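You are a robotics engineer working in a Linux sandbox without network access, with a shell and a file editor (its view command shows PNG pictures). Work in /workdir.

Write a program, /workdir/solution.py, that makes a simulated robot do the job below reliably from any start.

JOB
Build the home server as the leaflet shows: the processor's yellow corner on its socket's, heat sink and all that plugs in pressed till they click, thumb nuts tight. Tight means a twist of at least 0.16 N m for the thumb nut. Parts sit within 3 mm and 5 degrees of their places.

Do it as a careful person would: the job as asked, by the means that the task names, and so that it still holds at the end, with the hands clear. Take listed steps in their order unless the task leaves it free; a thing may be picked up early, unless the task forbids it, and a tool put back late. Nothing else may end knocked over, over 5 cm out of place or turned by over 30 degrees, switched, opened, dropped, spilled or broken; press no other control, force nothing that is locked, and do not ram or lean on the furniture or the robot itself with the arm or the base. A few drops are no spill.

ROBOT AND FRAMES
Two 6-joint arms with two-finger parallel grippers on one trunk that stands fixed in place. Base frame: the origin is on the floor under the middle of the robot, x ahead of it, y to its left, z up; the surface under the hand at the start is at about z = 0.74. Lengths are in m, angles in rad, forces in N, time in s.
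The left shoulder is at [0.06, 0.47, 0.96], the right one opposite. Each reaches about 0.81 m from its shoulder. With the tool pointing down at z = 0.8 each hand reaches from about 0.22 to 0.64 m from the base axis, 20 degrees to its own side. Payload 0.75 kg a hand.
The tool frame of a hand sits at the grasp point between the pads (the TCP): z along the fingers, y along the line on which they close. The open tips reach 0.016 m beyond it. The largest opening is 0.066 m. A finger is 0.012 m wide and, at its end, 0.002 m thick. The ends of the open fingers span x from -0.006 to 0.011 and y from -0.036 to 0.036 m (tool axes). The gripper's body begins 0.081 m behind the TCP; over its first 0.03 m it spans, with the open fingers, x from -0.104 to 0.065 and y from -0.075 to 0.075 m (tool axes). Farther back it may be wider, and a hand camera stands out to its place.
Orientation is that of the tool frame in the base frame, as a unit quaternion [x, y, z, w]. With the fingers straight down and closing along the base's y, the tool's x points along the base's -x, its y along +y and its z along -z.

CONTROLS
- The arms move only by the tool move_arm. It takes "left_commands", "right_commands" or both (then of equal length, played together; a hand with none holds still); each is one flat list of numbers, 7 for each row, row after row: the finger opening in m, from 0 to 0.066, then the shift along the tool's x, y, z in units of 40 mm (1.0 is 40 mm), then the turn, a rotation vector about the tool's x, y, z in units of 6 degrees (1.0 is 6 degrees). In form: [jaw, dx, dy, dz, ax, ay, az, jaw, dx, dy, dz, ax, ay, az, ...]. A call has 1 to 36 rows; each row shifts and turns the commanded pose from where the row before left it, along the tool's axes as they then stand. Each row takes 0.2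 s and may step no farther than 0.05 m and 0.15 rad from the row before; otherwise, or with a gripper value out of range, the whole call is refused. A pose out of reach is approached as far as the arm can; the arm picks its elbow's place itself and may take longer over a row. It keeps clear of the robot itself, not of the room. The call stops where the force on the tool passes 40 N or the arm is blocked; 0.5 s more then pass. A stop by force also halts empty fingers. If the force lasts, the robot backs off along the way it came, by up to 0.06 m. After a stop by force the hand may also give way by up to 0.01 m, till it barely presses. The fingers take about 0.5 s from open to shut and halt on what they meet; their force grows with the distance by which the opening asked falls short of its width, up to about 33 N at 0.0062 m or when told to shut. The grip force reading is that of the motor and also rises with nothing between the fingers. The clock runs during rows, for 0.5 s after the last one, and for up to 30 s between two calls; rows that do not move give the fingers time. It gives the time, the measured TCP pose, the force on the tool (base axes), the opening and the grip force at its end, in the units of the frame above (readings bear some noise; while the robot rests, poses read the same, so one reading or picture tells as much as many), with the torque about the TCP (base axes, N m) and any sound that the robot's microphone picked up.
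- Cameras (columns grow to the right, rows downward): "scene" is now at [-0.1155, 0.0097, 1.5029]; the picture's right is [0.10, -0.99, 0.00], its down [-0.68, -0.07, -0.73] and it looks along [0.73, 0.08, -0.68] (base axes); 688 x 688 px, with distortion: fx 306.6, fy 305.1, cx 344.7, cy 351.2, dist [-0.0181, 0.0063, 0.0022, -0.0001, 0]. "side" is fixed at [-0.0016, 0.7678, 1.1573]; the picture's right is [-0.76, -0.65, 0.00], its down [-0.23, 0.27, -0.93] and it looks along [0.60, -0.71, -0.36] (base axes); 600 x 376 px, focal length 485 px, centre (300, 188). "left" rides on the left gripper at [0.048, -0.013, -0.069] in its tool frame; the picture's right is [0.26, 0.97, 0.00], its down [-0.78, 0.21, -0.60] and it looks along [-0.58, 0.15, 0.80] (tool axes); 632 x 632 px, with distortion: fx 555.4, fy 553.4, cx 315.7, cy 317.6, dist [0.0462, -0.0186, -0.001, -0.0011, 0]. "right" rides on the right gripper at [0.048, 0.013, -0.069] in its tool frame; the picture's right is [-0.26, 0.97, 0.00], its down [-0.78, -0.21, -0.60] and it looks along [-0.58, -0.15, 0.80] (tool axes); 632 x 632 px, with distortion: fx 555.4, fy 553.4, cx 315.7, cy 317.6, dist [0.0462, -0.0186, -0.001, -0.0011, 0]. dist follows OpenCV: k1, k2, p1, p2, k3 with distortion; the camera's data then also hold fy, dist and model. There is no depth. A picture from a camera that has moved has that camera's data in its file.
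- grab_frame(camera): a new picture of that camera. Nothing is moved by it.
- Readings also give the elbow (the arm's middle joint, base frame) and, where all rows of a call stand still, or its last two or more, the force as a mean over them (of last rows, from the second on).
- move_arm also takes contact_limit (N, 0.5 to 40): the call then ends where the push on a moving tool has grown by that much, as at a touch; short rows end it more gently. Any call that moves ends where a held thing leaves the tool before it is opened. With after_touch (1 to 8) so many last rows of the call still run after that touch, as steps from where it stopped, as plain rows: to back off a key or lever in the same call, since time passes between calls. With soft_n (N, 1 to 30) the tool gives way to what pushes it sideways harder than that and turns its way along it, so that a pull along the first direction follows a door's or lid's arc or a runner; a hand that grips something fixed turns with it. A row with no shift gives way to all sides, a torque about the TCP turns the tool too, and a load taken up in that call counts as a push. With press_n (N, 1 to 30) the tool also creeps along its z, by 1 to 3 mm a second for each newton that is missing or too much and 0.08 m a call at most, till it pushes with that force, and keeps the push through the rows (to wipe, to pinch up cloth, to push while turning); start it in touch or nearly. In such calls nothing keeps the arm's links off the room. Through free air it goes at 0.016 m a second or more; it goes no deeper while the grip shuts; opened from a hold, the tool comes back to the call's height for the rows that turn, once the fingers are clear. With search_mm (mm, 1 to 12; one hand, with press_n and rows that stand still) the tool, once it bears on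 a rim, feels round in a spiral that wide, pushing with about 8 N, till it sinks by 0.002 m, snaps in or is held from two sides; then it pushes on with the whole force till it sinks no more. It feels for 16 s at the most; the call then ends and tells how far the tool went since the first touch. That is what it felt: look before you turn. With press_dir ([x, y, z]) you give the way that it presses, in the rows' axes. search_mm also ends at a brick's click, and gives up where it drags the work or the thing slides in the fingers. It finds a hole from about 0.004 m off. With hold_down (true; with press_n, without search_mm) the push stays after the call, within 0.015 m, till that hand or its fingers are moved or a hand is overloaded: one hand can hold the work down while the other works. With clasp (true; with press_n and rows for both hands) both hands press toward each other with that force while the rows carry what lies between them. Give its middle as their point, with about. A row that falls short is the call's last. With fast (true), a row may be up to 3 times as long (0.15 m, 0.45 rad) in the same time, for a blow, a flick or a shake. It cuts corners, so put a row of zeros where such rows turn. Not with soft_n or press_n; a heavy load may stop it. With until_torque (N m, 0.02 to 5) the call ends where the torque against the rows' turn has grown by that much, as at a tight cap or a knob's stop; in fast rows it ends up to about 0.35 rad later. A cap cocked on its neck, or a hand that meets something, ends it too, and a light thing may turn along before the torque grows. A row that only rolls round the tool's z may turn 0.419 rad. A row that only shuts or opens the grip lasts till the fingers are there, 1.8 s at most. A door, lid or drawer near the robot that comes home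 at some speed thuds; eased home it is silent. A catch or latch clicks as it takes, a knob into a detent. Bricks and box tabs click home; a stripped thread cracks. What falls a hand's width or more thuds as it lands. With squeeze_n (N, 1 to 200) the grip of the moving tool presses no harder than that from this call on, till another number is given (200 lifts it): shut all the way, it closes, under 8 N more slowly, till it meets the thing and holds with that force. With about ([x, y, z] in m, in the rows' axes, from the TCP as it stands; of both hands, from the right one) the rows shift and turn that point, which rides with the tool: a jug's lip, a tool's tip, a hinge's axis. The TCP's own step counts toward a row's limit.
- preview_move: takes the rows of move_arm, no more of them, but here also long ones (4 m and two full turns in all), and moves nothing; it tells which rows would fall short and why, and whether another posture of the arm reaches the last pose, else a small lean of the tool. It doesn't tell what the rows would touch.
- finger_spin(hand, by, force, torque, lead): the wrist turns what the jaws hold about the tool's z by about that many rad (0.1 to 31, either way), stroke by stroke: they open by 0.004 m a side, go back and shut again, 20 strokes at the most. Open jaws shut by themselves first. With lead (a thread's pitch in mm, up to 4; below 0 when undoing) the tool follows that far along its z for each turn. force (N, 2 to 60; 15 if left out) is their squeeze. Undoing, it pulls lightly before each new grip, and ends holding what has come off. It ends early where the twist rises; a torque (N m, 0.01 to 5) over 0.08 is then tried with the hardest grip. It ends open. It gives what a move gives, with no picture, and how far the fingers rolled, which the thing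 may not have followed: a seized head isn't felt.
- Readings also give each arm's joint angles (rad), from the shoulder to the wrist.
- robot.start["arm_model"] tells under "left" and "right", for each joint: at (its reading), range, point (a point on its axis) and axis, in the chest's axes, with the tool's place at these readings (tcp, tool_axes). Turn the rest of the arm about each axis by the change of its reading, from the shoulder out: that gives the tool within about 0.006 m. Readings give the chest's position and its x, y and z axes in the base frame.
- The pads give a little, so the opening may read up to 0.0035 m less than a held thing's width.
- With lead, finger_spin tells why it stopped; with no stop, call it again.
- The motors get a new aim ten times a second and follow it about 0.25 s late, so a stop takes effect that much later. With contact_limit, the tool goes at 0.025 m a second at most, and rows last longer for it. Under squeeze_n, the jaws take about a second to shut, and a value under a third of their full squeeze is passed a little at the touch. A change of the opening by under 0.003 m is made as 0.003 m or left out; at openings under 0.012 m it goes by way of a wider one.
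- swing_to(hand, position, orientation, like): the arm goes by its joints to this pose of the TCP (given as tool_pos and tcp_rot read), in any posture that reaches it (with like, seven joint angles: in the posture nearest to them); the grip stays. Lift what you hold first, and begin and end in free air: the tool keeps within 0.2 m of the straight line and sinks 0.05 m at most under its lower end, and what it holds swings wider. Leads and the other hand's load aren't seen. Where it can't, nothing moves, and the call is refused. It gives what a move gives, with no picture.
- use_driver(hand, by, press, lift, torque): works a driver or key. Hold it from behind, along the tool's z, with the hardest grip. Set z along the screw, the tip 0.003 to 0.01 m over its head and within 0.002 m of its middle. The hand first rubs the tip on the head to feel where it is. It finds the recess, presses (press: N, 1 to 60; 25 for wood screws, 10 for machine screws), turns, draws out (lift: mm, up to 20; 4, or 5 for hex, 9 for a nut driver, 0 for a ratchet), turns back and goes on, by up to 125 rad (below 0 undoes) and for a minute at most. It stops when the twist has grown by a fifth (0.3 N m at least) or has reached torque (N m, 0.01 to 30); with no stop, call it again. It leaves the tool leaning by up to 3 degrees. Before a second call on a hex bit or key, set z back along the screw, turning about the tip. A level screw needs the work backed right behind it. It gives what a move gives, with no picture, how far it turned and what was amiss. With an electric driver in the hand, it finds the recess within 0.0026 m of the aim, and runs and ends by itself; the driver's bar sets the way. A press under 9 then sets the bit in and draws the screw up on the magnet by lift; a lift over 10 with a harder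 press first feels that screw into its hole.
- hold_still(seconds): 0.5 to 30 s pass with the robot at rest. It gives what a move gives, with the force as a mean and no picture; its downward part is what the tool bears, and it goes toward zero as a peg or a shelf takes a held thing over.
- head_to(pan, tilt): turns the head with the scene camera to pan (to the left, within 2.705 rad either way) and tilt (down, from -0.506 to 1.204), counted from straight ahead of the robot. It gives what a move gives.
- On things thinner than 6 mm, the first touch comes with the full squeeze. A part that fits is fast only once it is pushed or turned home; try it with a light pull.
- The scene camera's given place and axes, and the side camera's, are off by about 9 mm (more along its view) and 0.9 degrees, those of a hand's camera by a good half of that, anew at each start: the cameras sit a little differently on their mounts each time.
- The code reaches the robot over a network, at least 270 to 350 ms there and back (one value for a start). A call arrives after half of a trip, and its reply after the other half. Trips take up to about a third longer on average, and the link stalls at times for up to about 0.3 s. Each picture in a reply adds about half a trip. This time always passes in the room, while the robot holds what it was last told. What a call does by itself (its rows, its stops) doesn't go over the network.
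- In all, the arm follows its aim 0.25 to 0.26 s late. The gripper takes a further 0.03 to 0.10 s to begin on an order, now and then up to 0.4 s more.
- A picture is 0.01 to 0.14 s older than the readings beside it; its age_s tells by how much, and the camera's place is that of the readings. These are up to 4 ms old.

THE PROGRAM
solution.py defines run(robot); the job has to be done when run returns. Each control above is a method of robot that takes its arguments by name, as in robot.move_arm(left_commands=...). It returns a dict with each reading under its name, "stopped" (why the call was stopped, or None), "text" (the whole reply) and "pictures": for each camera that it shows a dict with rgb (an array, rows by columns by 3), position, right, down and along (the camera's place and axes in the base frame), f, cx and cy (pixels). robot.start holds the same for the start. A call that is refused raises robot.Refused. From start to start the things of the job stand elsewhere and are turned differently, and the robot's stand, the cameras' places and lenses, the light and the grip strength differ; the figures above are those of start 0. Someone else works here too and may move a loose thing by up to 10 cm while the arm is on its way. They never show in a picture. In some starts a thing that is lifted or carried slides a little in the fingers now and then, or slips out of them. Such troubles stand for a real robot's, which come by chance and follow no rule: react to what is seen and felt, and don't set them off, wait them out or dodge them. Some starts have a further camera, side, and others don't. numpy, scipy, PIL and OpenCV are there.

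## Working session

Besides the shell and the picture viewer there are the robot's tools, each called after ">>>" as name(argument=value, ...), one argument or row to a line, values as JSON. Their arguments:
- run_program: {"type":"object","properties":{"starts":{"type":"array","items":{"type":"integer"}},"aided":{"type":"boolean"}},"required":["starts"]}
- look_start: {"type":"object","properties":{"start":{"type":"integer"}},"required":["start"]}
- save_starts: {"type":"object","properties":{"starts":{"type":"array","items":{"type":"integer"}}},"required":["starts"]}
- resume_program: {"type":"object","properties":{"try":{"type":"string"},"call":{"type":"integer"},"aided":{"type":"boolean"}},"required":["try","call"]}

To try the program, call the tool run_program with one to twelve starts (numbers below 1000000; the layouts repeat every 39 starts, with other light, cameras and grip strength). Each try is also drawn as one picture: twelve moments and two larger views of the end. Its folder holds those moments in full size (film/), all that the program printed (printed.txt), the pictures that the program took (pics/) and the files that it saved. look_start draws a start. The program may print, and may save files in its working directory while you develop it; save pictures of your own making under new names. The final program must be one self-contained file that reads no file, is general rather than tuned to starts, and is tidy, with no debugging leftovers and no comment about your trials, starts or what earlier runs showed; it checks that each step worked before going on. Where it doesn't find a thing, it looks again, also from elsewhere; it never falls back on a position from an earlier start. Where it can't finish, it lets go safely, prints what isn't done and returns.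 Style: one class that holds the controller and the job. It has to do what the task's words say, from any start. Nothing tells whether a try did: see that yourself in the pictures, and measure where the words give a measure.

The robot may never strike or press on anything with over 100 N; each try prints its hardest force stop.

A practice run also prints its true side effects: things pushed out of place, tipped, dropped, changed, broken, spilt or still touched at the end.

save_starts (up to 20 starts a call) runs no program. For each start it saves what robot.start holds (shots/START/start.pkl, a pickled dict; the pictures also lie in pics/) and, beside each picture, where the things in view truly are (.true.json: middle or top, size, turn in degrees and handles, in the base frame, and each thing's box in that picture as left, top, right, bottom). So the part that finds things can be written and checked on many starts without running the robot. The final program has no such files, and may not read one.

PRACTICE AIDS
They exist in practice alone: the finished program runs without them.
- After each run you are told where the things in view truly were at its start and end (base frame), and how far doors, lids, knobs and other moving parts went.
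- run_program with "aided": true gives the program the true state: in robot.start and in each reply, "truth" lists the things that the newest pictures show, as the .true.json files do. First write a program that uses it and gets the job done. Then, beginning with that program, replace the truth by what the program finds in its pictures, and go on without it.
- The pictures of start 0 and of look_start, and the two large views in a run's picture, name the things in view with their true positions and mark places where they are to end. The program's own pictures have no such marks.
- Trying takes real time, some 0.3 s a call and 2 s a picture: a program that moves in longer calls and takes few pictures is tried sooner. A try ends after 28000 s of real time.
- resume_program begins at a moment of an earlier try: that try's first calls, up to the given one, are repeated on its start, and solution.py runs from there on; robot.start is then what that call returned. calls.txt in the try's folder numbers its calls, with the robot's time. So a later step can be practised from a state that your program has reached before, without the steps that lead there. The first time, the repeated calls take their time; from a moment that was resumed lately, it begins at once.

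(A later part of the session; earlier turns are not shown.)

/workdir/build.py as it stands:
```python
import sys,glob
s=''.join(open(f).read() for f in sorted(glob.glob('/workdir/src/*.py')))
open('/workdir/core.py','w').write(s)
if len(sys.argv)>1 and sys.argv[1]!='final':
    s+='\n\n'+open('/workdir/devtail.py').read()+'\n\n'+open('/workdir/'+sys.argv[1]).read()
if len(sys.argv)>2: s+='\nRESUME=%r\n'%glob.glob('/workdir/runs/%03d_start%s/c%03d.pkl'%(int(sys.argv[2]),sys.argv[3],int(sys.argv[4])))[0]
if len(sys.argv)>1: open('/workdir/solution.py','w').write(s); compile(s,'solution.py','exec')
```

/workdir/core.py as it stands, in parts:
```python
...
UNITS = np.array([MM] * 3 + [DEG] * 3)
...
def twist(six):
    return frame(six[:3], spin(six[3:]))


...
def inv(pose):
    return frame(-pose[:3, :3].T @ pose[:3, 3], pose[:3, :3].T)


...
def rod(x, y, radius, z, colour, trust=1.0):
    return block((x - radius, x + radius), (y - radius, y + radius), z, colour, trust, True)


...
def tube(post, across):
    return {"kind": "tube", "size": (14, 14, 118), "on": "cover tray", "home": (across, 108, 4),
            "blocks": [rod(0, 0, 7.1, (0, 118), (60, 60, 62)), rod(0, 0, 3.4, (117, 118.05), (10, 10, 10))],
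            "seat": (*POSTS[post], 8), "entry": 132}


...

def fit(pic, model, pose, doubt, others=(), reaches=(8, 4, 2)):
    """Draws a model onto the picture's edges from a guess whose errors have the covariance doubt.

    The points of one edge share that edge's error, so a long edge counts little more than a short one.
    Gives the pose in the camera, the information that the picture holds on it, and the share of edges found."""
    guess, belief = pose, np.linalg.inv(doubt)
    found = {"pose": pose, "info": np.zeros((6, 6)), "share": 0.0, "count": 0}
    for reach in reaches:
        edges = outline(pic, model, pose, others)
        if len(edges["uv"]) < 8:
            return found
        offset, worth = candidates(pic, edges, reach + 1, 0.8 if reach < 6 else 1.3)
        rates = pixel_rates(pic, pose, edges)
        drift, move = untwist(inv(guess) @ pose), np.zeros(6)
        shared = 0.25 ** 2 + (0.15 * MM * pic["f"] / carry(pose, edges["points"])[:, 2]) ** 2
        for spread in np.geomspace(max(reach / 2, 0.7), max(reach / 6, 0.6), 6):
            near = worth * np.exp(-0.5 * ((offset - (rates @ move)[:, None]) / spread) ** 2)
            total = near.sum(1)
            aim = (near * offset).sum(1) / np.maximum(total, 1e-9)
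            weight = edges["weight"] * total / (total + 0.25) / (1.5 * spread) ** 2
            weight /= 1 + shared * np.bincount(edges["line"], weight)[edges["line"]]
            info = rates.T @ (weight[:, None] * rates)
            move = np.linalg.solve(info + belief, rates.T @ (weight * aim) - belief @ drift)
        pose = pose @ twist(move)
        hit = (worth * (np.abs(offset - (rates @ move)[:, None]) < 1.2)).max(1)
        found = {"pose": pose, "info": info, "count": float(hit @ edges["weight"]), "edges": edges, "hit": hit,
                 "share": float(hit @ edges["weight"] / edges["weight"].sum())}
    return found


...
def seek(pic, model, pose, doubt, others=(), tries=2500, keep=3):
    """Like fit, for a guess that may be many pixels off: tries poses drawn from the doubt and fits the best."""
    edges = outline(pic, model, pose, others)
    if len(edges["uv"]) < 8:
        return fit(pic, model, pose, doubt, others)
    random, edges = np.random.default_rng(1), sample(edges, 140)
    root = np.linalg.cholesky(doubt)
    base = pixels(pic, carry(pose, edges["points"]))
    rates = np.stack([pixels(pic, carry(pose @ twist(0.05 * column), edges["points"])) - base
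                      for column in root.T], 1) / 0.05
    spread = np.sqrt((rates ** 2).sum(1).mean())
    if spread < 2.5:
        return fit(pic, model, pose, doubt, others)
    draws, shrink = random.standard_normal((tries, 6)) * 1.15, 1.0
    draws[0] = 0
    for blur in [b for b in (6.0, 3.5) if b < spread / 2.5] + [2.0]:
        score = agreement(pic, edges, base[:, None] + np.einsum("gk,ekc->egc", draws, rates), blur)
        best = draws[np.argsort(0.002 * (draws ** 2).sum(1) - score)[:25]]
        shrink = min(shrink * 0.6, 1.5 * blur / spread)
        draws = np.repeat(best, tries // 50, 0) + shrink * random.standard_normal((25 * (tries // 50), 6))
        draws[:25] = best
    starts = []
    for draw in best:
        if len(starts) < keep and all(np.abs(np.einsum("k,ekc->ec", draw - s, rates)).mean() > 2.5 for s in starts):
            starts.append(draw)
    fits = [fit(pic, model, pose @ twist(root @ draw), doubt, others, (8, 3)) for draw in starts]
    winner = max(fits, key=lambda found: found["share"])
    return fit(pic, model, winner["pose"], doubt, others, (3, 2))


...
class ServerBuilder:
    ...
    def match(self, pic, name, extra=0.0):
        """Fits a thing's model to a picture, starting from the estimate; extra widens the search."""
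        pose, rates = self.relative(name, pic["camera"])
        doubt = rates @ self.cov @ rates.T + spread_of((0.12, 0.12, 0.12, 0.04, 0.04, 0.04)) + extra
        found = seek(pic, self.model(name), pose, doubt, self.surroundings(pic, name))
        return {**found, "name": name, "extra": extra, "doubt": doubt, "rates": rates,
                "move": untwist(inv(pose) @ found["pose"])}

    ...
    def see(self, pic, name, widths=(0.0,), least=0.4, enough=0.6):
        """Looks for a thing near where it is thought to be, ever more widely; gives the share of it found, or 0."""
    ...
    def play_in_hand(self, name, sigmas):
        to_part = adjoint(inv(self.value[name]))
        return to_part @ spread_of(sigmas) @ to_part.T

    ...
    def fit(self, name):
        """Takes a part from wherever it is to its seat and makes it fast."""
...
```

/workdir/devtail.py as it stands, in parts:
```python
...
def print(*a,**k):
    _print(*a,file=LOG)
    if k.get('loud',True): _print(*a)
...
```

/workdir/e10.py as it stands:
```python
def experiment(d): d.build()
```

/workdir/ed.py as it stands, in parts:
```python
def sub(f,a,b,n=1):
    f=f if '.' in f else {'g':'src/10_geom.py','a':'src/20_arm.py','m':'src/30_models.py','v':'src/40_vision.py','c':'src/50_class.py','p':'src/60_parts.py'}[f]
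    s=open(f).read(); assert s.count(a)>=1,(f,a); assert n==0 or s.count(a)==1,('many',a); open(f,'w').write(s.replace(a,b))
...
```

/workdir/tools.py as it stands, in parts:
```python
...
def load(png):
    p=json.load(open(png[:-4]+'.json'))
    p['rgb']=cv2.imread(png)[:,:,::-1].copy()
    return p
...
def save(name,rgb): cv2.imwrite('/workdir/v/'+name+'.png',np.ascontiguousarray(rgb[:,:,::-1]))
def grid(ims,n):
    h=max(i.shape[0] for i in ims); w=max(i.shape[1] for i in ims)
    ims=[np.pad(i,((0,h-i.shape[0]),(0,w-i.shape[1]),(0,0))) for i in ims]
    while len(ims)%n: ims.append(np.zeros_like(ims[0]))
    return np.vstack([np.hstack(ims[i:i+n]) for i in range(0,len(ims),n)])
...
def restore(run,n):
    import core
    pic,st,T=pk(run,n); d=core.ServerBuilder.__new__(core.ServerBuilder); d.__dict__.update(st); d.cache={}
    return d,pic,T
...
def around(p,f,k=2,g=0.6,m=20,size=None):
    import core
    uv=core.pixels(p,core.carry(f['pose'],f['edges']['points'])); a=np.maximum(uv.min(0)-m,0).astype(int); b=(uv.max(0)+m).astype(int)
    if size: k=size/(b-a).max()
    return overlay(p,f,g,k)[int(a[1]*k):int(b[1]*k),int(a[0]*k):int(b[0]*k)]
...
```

View /workdir/v/a.png

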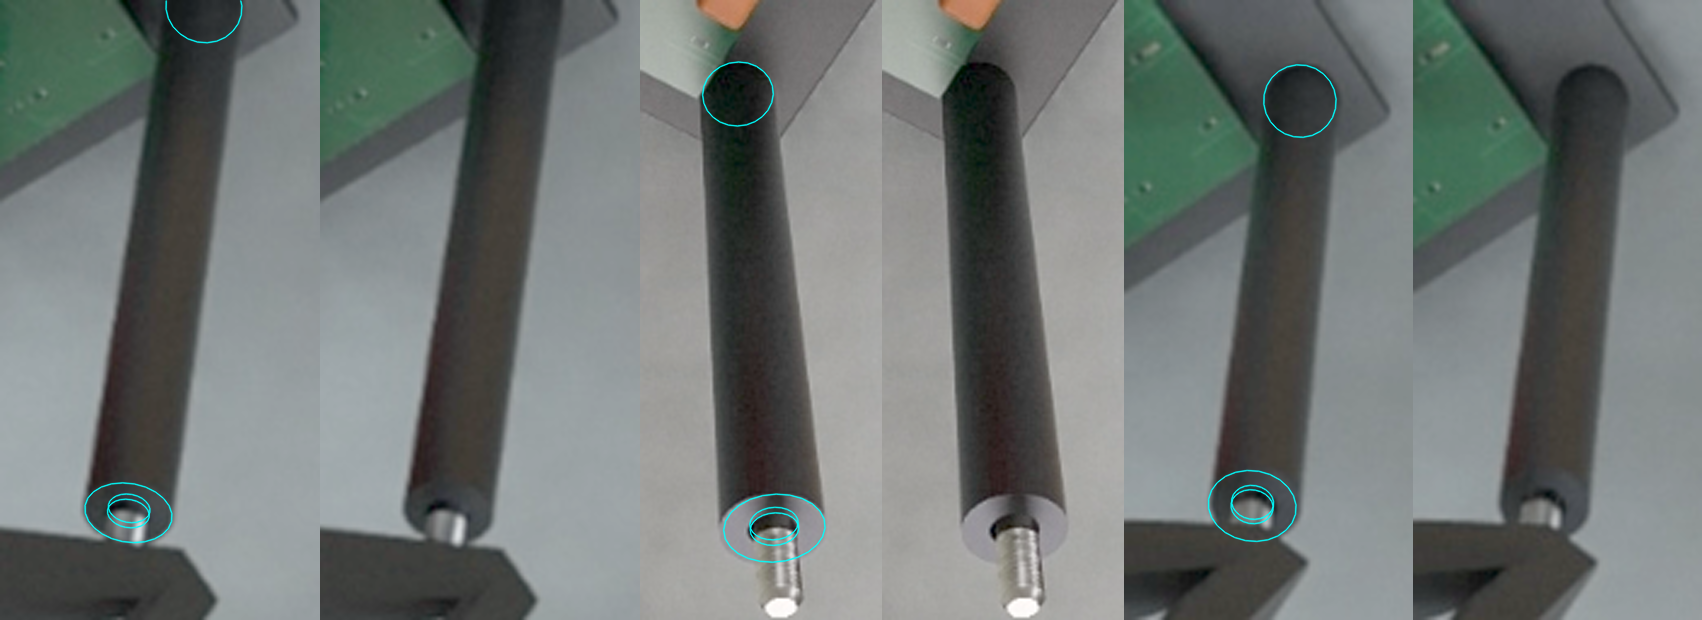

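```bash
cd /workdir && cat ed.py && python3 - <<'E'
from ed import *
sub('v','''def fit(pic, model, pose, doubt, others=(), reaches=(8, 4, 2)):
    """Draws a model onto the picture's edges from a guess whose errors have the covariance doubt.
''','''def fit(pic, model, guess, doubt, others=(), reaches=(8, 4, 2), start=None):
    """Draws a model onto the picture's edges, from start or from the guess, whose errors have the covariance doubt.
''')
sub('v','''    guess, belief = pose, np.linalg.inv(doubt)
''','''    pose, belief = guess if start is None else start, np.linalg.inv(doubt)
''')
sub('v','''    fits = [fit(pic, model, pose @ twist(root @ draw), doubt, others, (8, 3)) for draw in starts]
    winner = max(fits, key=lambda found: found["share"])
    return fit(pic, model, winner["pose"], doubt, others, (3, 2))
''','''    fits = [fit(pic, model, pose, doubt, others, (8, 3), pose @ twist(root @ draw)) for draw in starts]
    winner = max(fits, key=lambda found: found["share"])
    return fit(pic, model, pose, doubt, others, (3, 2), winner["pose"])
''')
E
python3 build.py e10.py; cat > t40.py <<'E'
from tools import *
import core,sys
from core import *
np.set_printoptions(suppress=True,precision=1,linewidth=200)
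def go(run,n,name,side,sig=((0.2,0.2),(3,3),(6,5))):
    d,p,T=restore(run,n); d.see(p,'chassis',least=0.33); ims=[]
    for s,r in sig:
        f=d.match(p,name,d.play_in_hand(name,(s,0.05,s,0.05,r,0.05)))
        sd=np.sqrt(np.diag(np.linalg.inv(np.linalg.inv(f['doubt'])+f['info'])))/UNITS
        print(run,n,s,'share %.2f count %d'%(f['share'],f['count']),f['move']/UNITS,'sd',sd[:3])
        if 'edges' in f: ims.append(around(p,f,size=380,m=40))
    return ims
if __name__=='__main__':
    ims=[]
    for n in (127,128,130): ims+=go((39,144),n,'near left spacer tube','right')
    for n in (74,75): ims+=go((39,153),n,'boot stick','left')
    H=max(i.shape[0] for i in ims[:9])
    save('a',np.hstack([np.pad(i,((0,H-i.shape[0]),(0,0),(0,0))) for i in ims[:9]]))
E
python3 t40.py
```

```text
def sub(f,a,b,n=1):
    f=f if '.' in f else {'g':'src/10_geom.py','a':'src/20_arm.py','m':'src/30_models.py','v':'src/40_vision.py','c':'src/50_class.py','p':'src/60_parts.py'}[f]
    s=open(f).read(); assert s.count(a)>=1,(f,a); assert n==0 or s.count(a)==1,('many',a); open(f,'w').write(s.replace(a,b))
def redef(f,name,new):
    """replace the function/method called name"""
    import re
    f=f if '.' in f else {'g':'src/10_geom.py','a':'src/20_arm.py','m':'src/30_models.py','v':'src/40_vision.py','c':'src/50_class.py','p':'src/60_parts.py'}[f]
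    L=open(f).read().split('\n'); i=[k for k,l in enumerate(L) if re.match(r'\s*def %s\('%name,l)]; assert len(i)==1,(name,i); i=i[0]
    ind=len(L[i])-len(L[i].lstrip()); j=i+1
    while j<len(L) and (not L[j].strip() or len(L[j])-len(L[j].lstrip())>ind): j+=1
    while not L[j-1].strip(): j-=1
    L[i:j]=new.strip('\n').split('\n') if new.strip() else []
    if not new.strip():
        while i<len(L)-1 and not L[i].strip(): del L[i]
    open(f,'w').write('\n'.join(L))
(39, 144) 127 0.2 share 0.47 count 35 [-0.4 -0.6 -0.1 -0.2  0.2 -0.1] sd [0.2 1.3 0.3]
(39, 144) 127 3 share 0.56 count 46 [-0.4 -8.8  7.  -3.2  0.3 -0.1] sd [0.2 1.  0.2]
(39, 144) 127 6 share 0.65 count 62 [ -0.6  -4.4 -10.6   0.2   0.4  -0.2] sd [0.2 1.1 0.2]
(39, 144) 128 0.2 share 0.21 count 11 [-0.2 -2.6 -0.2 -0.4  0.  -0. ] sd [0.6 0.4 0.6]
(39, 144) 128 3 share 0.66 count 37 [ 0.1  2.7  0.9 -4.1  0.  -0. ] sd [0.6 0.3 0.9]
(39, 144) 128 6 share 0.70 count 38 [ 0.1  2.9  5.1 -4.3  0.  -0. ] sd [0.6 0.3 0.9]
(39, 144) 130 0.2 share 0.54 count 48 [-0.5  0.4  1.3  0.3  0.1  0. ] sd [0.2 0.5 0.4]
(39, 144) 130 3 share 0.57 count 49 [-0.6  2.5  4.6  1.8  0.2 -0. ] sd [0.2 1.1 1. ]
(39, 144) 130 6 share 0.87 count 89 [ -0.7   4.4 -22.2   0.9   0.2   0. ] sd [0.2 1.2 1.5]
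(39, 153) 74 0.2 share 0.55 count 7 [ 0.1  0.8  0.1  0.2 -0.   0.1] sd [0.2 0.3 0.7]
(39, 153) 74 3 share 0.84 count 13 [-0.   2.1 -2.7  0.7  0.1  0. ] sd [0.3 0.5 1.5]
(39, 153) 74 6 share 0.84 count 12 [-0.2  2.3 -3.5  0.5  0.1 -0. ] sd [0.3 0.5 1.7]
(39, 153) 75 0.2 share 0.95 count 14 [-0.2  0.7 -1.   1.4  0.1  0. ] sd [0.3 0.5 1.3]
(39, 153) 75 3 share 0.95 count 14 [-0.2  0.7 -1.   1.4  0.1  0. ] sd [0.3 0.5 1.5]
(39, 153) 75 6 share 0.95 count 14 [-0.1  0.7 -1.   1.4  0.1  0. ] sd [0.3 0.5 1.5]
```

View /workdir/v/a.png

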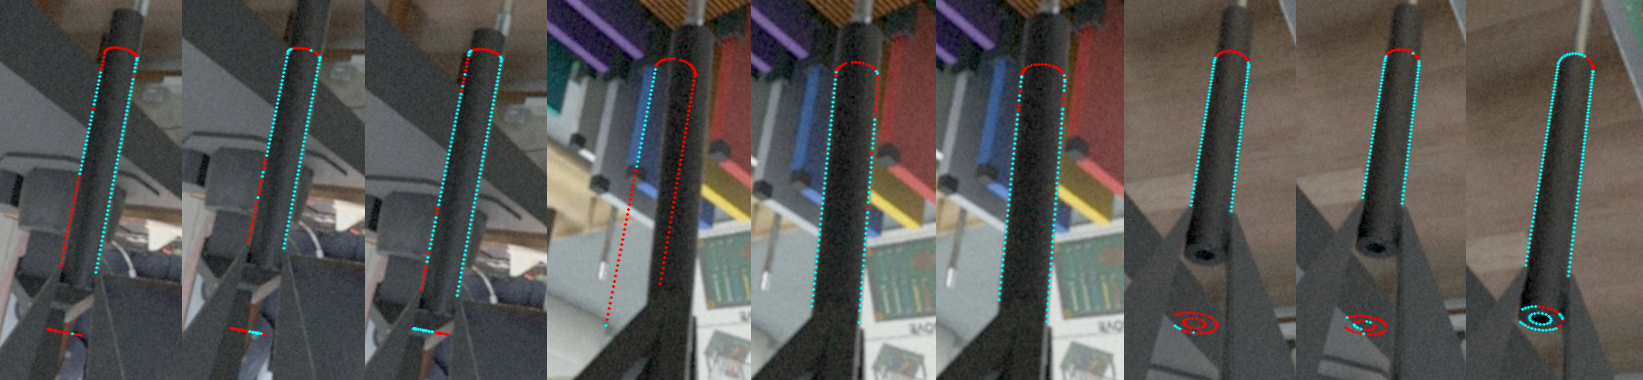

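```bash
cd /workdir && python3 - <<'E'
from ed import *
sub('m','''            "blocks": [rod(0, 0, 7.1, (0, 118), (60, 60, 62)), rod(0, 0, 3.4, (117, 118.05), (10, 10, 10))],
''','''            "blocks": [rod(0, 0, 7.1, (1, 118), (60, 60, 62)), rod(0, 0, 7.1, (0, 1), (60, 60, 62), 3),
                       rod(0, 0, 3.4, (117, 118.05), (10, 10, 10))],
''')
E
python3 build.py e10.py; cat > t41.py <<'E'
from t40 import *
import re
ims=[]
for n in (127,128,130): ims+=go((39,144),n,'near left spacer tube','right',((3,3),(8,4)))
for run in (153,132,144,123,130,150):
    L=open('runs/039_start%d/dev.txt'%run).read(); L=L[L.index('MARK install boot'):]
    n=int(re.search(r'pic (\d+) right',L).group(1))
    ims+=go((39,run),n,'boot stick','left',((0.2,0.2),(4,4)))[-1:]
ims=[cv2.resize(i,None,fx=380/i.shape[0],fy=380/i.shape[0]) for i in ims]
save('a',grid([np.hstack(ims[:6]),np.hstack(ims[6:])],1))
E
python3 t41.py
```

```text
(39, 144) 127 3 share 0.60 count 80 [ -0.6  -2.3 -10.5  -0.3   0.4  -0.2] sd [0.1 0.6 0.2]
(39, 144) 127 8 share 0.76 count 105 [ -0.7   0.3 -18.4   1.9   0.4  -0.2] sd [0.1 0.5 0.2]
(39, 144) 128 3 share 0.50 count 55 [ 0.4  2.9  4.3 -4.1 -0.   0. ] sd [0.6 0.2 0.6]
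(39, 144) 128 8 share 0.55 count 59 [ 0.2  3.1  7.6 -4.3 -0.  -0. ] sd [0.6 0.2 0.6]
(39, 144) 130 3 share 0.58 count 85 [-0.7  8.5  3.3  5.8  0.1  0. ] sd [0.1 0.9 0.9]
(39, 144) 130 8 share 0.69 count 93 [-0.7 10.5 15.9  9.8  0.2 -0.1] sd [0.1 0.8 0.6]
(39, 153) 73 0.2 share 0.59 count 19 [-0.1  0.1  0.5 -0.2  0.  -0.1] sd [0.6 0.3 0.4]
(39, 153) 73 4 share 0.64 count 19 [-0.  -0.7  0.7 -2.6  0.  -0.1] sd [0.6 0.4 0.4]
(39, 132) 66 0.2 share 0.37 count 11 [ 0.   0.1 -0.1  0.   0.  -0. ] sd [0.6 0.4 0.5]
(39, 132) 66 4 share 0.44 count 14 [-0.  -1.  -0.1 -3.3  0.  -0. ] sd [0.7 0.5 0.5]
(39, 144) 70 0.2 share 0.28 count 9 [-0.  -1.  -0.4 -0.2  0.   0. ] sd [0.7 0.4 0.5]
(39, 144) 70 4 share 0.33 count 10 [-0.  -2.7 -0.4 -2.7  0.  -0. ] sd [0.7 0.5 0.5]
(39, 123) 67 0.2 share 0.39 count 12 [ 0.   1.  -0.2  0.2 -0.   0. ] sd [0.6 0.4 0.5]
(39, 123) 67 4 share 0.40 count 20 [  0.1   9.9 -10.8   0.8  -0.    0. ] sd [0.6 0.6 0.4]
(39, 130) 71 0.2 share 0.32 count 10 [-0.   0.2  0.7 -0.   0.  -0. ] sd [0.6 0.4 0.4]
(39, 130) 71 4 share 0.36 count 11 [-0.  -0.9  0.9 -2.6  0.  -0. ] sd [0.6 0.5 0.5]
(39, 150) 61 0.2 share 0.42 count 12 [-0.1  0.   0.6  0.   0.  -0. ] sd [0.6 0.4 0.4]
(39, 150) 61 4 share 0.46 count 13 [-0.   2.2  0.7  0.6  0.  -0. ] sd [0.6 0.6 0.5]
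```

View /workdir/v/a.png

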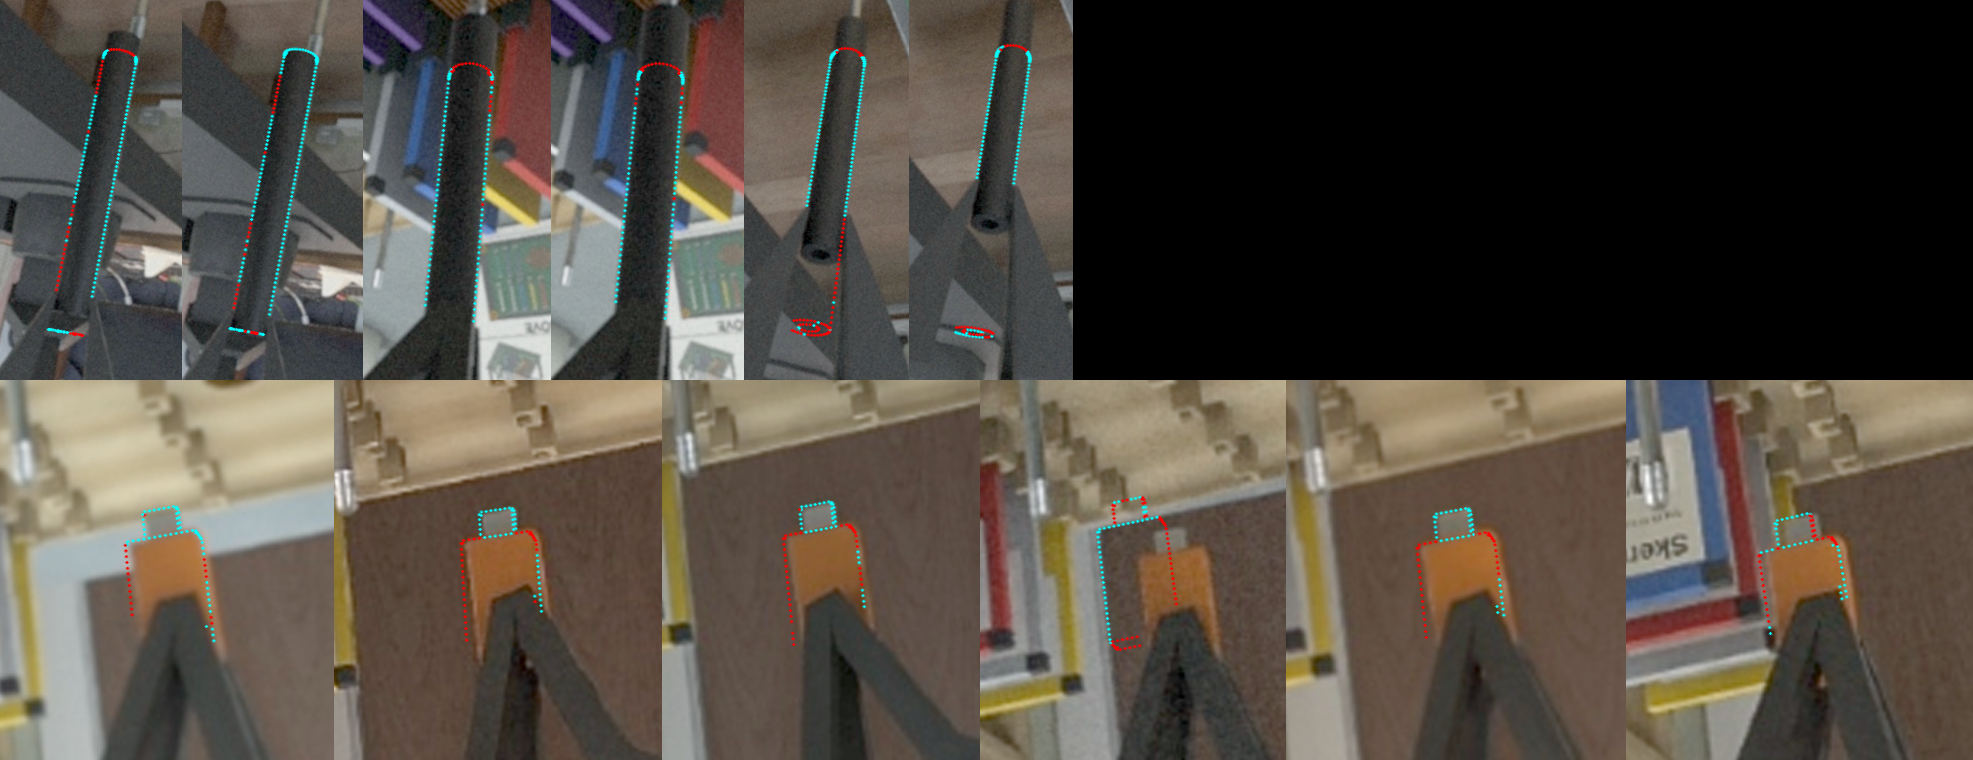

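```bash
cd /workdir && grep -h "right boot stick" runs/039_start*/dev.txt runs/038_start*/dev.txt | cut -d']' -f2- | cut -c1-100 | head -24; python3 - <<'E'
from t40 import *
import re
ims=[]
for run in (132,144,123,130,150,142):
    L=open('runs/039_start%d/dev.txt'%run).read(); L=L[L.index('MARK install boot'):]
    n=int(re.search(r'pic (\d+) right boot',L).group(1))
    d,p,T=restore((39,run),n); d.see(p,'chassis'); f=d.match(p,'boot stick')
    ims.append(around(p,f,size=300,m=35))
ims=[cv2.resize(i,None,fx=300/i.shape[0],fy=300/i.shape[0]) for i in ims]
save('a',np.hstack(ims))
E
```

```text
  pic 70 right boot stick share 0.87 count 62 move [-0.1 -0.2 -0.3  0.4  0.1 -0.3]
  pic 76 right boot stick share 0.85 count 60 move [-0.1 -0.1 -0.3  0.5  0.2 -0.3]
  pic 71 right boot stick share 0.86 count 68 move [-0.2 -0.5  0.5  1.4 -0.6 -0.3]
  pic 84 right boot stick share 0.89 count 72 move [-0.0 -0.6  0.3  1.4 -0.6 -0.3]
  pic 70 right boot stick share 0.91 count 66 move [ 0.1  0.2 -0.5  0.5  0.1 -0.3]
  pic 73 right boot stick share 0.80 count 57 move [-0.2 -0.3 -0.4  0.5  0.4 -0.3]
  pic 68 right boot stick share 0.92 count 73 move [-0.1 -0.1 -0.3  0.4  0.1 -0.4]
  pic 76 right boot stick share 0.07 count 5 move [-0.3 -0.3  1.1  0.1 -0.0 -0.0]
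  pic 76 right boot stick share 0.26 count 15 move [  0.8   0.1 -13.5  -1.7   9.6   2.8]
  pic 90 right boot stick share 0.94 count 67 move [-0.1 -0.1 -0.3  0.4 -0.1 -0.3]
  pic 77 right boot stick share 0.85 count 60 move [-0.1 -0.3 -0.4  0.4  0.2 -0.3]
  pic 82 right boot stick share 0.91 count 66 move [-0.1 -0.0 -0.2  0.4  0.0 -0.2]
```

View /workdir/v/a.png

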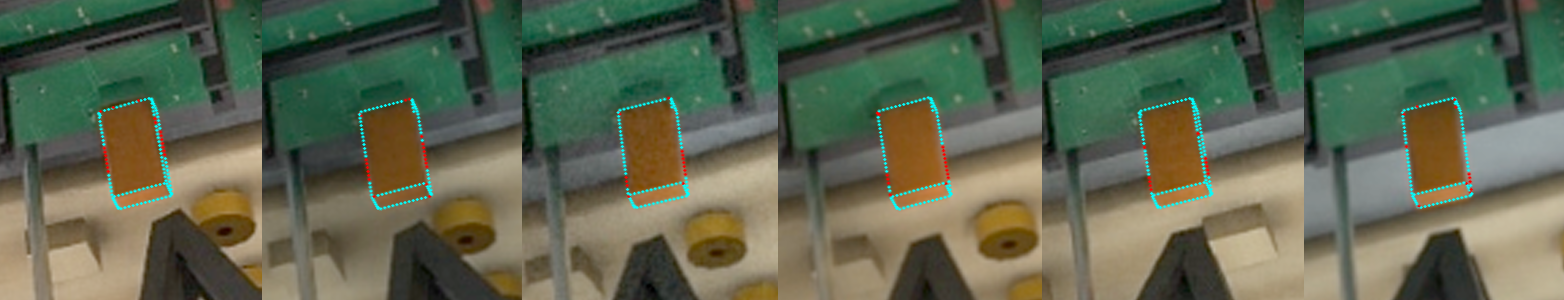

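```bash
cd /workdir && python3 - <<'E'
import pickle,glob,numpy as np
np.set_printoptions(suppress=True,precision=3,linewidth=200)
S=[]
for f in glob.glob('runs/039_start*/c*.pkl'):
    if '144' in f.split('/')[1]: continue
    st=pickle.load(open(f,'rb'))[0]; S+=[st['sag'][s] for s in st['sag']]
S=np.array(S); print(S.min(0),S.max(0),np.percentile(S,[2,98],axis=0))
E
grep -h GRIP runs/039_start*/dev.txt | sed 's/.*GRIP //; s/\[.*\]//' | awk '{k=$(NF-4); m=$(NF-2); if(!(k in lo)||m<lo[k])lo[k]=m; if(m>-8 && (!(k in l2)||m<l2[k]))l2[k]=m} END{for(k in lo)print k,lo[k],l2[k]}'
```

```text
[-0.024 -0.062 -0.059 -0.024 -0.079 -0.053] [0.025 0.19  0.042 0.022 0.023 0.052] [[-0.005 -0.04  -0.047 -0.009 -0.04  -0.023]
 [ 0.016  0.005  0.021  0.013  0.018  0.039]]
processor -1.20 -1.20
nut -9.00 -1.91
sink 0.95 0.95
drive 0.84 0.84
module 1.03 1.03
card 0.93 0.93
tube 1.15 1.15
cover 1.36 1.36
stick -2.21 -2.21
```

```bash
cd /workdir && python3 - <<'E'
import pickle,glob,numpy as np
np.set_printoptions(suppress=True,precision=3,linewidth=200)
for d in ('123','130','142','150'):
    S={'left':[],'right':[]}
    for f in sorted(glob.glob('runs/039_start%s/p[0-9]*.pkl'%d)):
        st=pickle.load(open(f,'rb'))[1]
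        for s in S: S[s].append(st['sag'][s])
    for s in S: A=np.array(S[s]); print(d,s,np.percentile(A,0,axis=0),np.median(A,0),np.percentile(A,100,axis=0))
E
grep -h GRIP runs/039_start*/dev.txt | grep "nut" | grep -v "merit 1\|-9.00" | cut -c1-110 | head
```

```text
123 left [-0.013 -0.057 -0.067 -0.025 -0.025 -0.053] [-0.001 -0.019 -0.006  0.    -0.009 -0.001] [0.01  0.006 0.028 0.016 0.031 0.011]
123 right [-0.006 -0.054 -0.103 -0.012 -0.045 -0.009] [ 0.002 -0.008 -0.015  0.001 -0.006  0.002] [0.025 0.019 0.031 0.024 0.024 0.057]
130 left [-0.024 -0.05  -0.091 -0.076 -0.042 -0.056] [ 0.001 -0.019 -0.007  0.001 -0.009 -0.001] [0.01  0.028 0.04  0.009 0.017 0.024]
130 right [-0.007 -0.041 -0.063 -0.005 -0.032 -0.011] [ 0.002 -0.018 -0.012  0.006 -0.008 -0.002] [0.016 0.002 0.025 0.021 0.006 0.039]
142 left [-0.008 -0.04  -0.074 -0.024 -0.023 -0.042] [ 0.001 -0.021 -0.008 -0.006 -0.01  -0.004] [0.015 0.008 0.018 0.008 0.027 0.008]
142 right [-0.007 -0.059 -0.03  -0.014 -0.047 -0.01 ] [ 0.006 -0.012 -0.001  0.008 -0.012 -0.   ] [ 0.021  0.006  0.045  0.03  -0.003  0.05 ]
150 left [-0.007 -0.035 -0.063 -0.017 -0.027 -0.028] [ 0.002 -0.012 -0.015 -0.    -0.008  0.002] [0.019 0.018 0.017 0.013 0.016 0.02 ]
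150 right [-0.011 -0.066 -0.047 -0.003 -0.04  -0.019] [-0.002 -0.009 -0.005  0.008 -0.012 -0.006] [0.018 0.009 0.045 0.026 0.008 0.048]
[708 t1576 r1278] GRIP left far right thumb nut merit 0.94 [ 0.0  0.0 19.0] tilt 0
[723 t1612 r1303] GRIP right far right thumb nut merit 0.94 [ 0.0  0.0 19.0] tilt 0
[834 t1870 r1523] GRIP left near right thumb nut merit 0.94 [ 0.0  0.0 19.0] tilt 0
[855 t1917 r1553] GRIP right near right thumb nut merit 0.95 [ 0.0  0.0 19.0] tilt 0
[986 t2241 r1859] GRIP left near left thumb nut merit 0.94 [ 0.0  0.0 19.0] tilt 0
[1037 t2402 r2029] GRIP left far left thumb nut merit 0.76 [ 0.0  0.0 19.0] tilt 0
[792 t1686 r1417] GRIP left far right thumb nut merit 0.94 [ 0.0  0.0 19.0] tilt 0
[809 t1723 r1443] GRIP right far right thumb nut merit 0.94 [ 0.0  0.0 19.0] tilt 0
[924 t1973 r1690] GRIP left near right thumb nut merit 0.94 [ 0.0  0.0 19.0] tilt 0
[940 t2010 r1715] GRIP right near right thumb nut merit 0.95 [ 0.0  0.0 19.0] tilt 0
```

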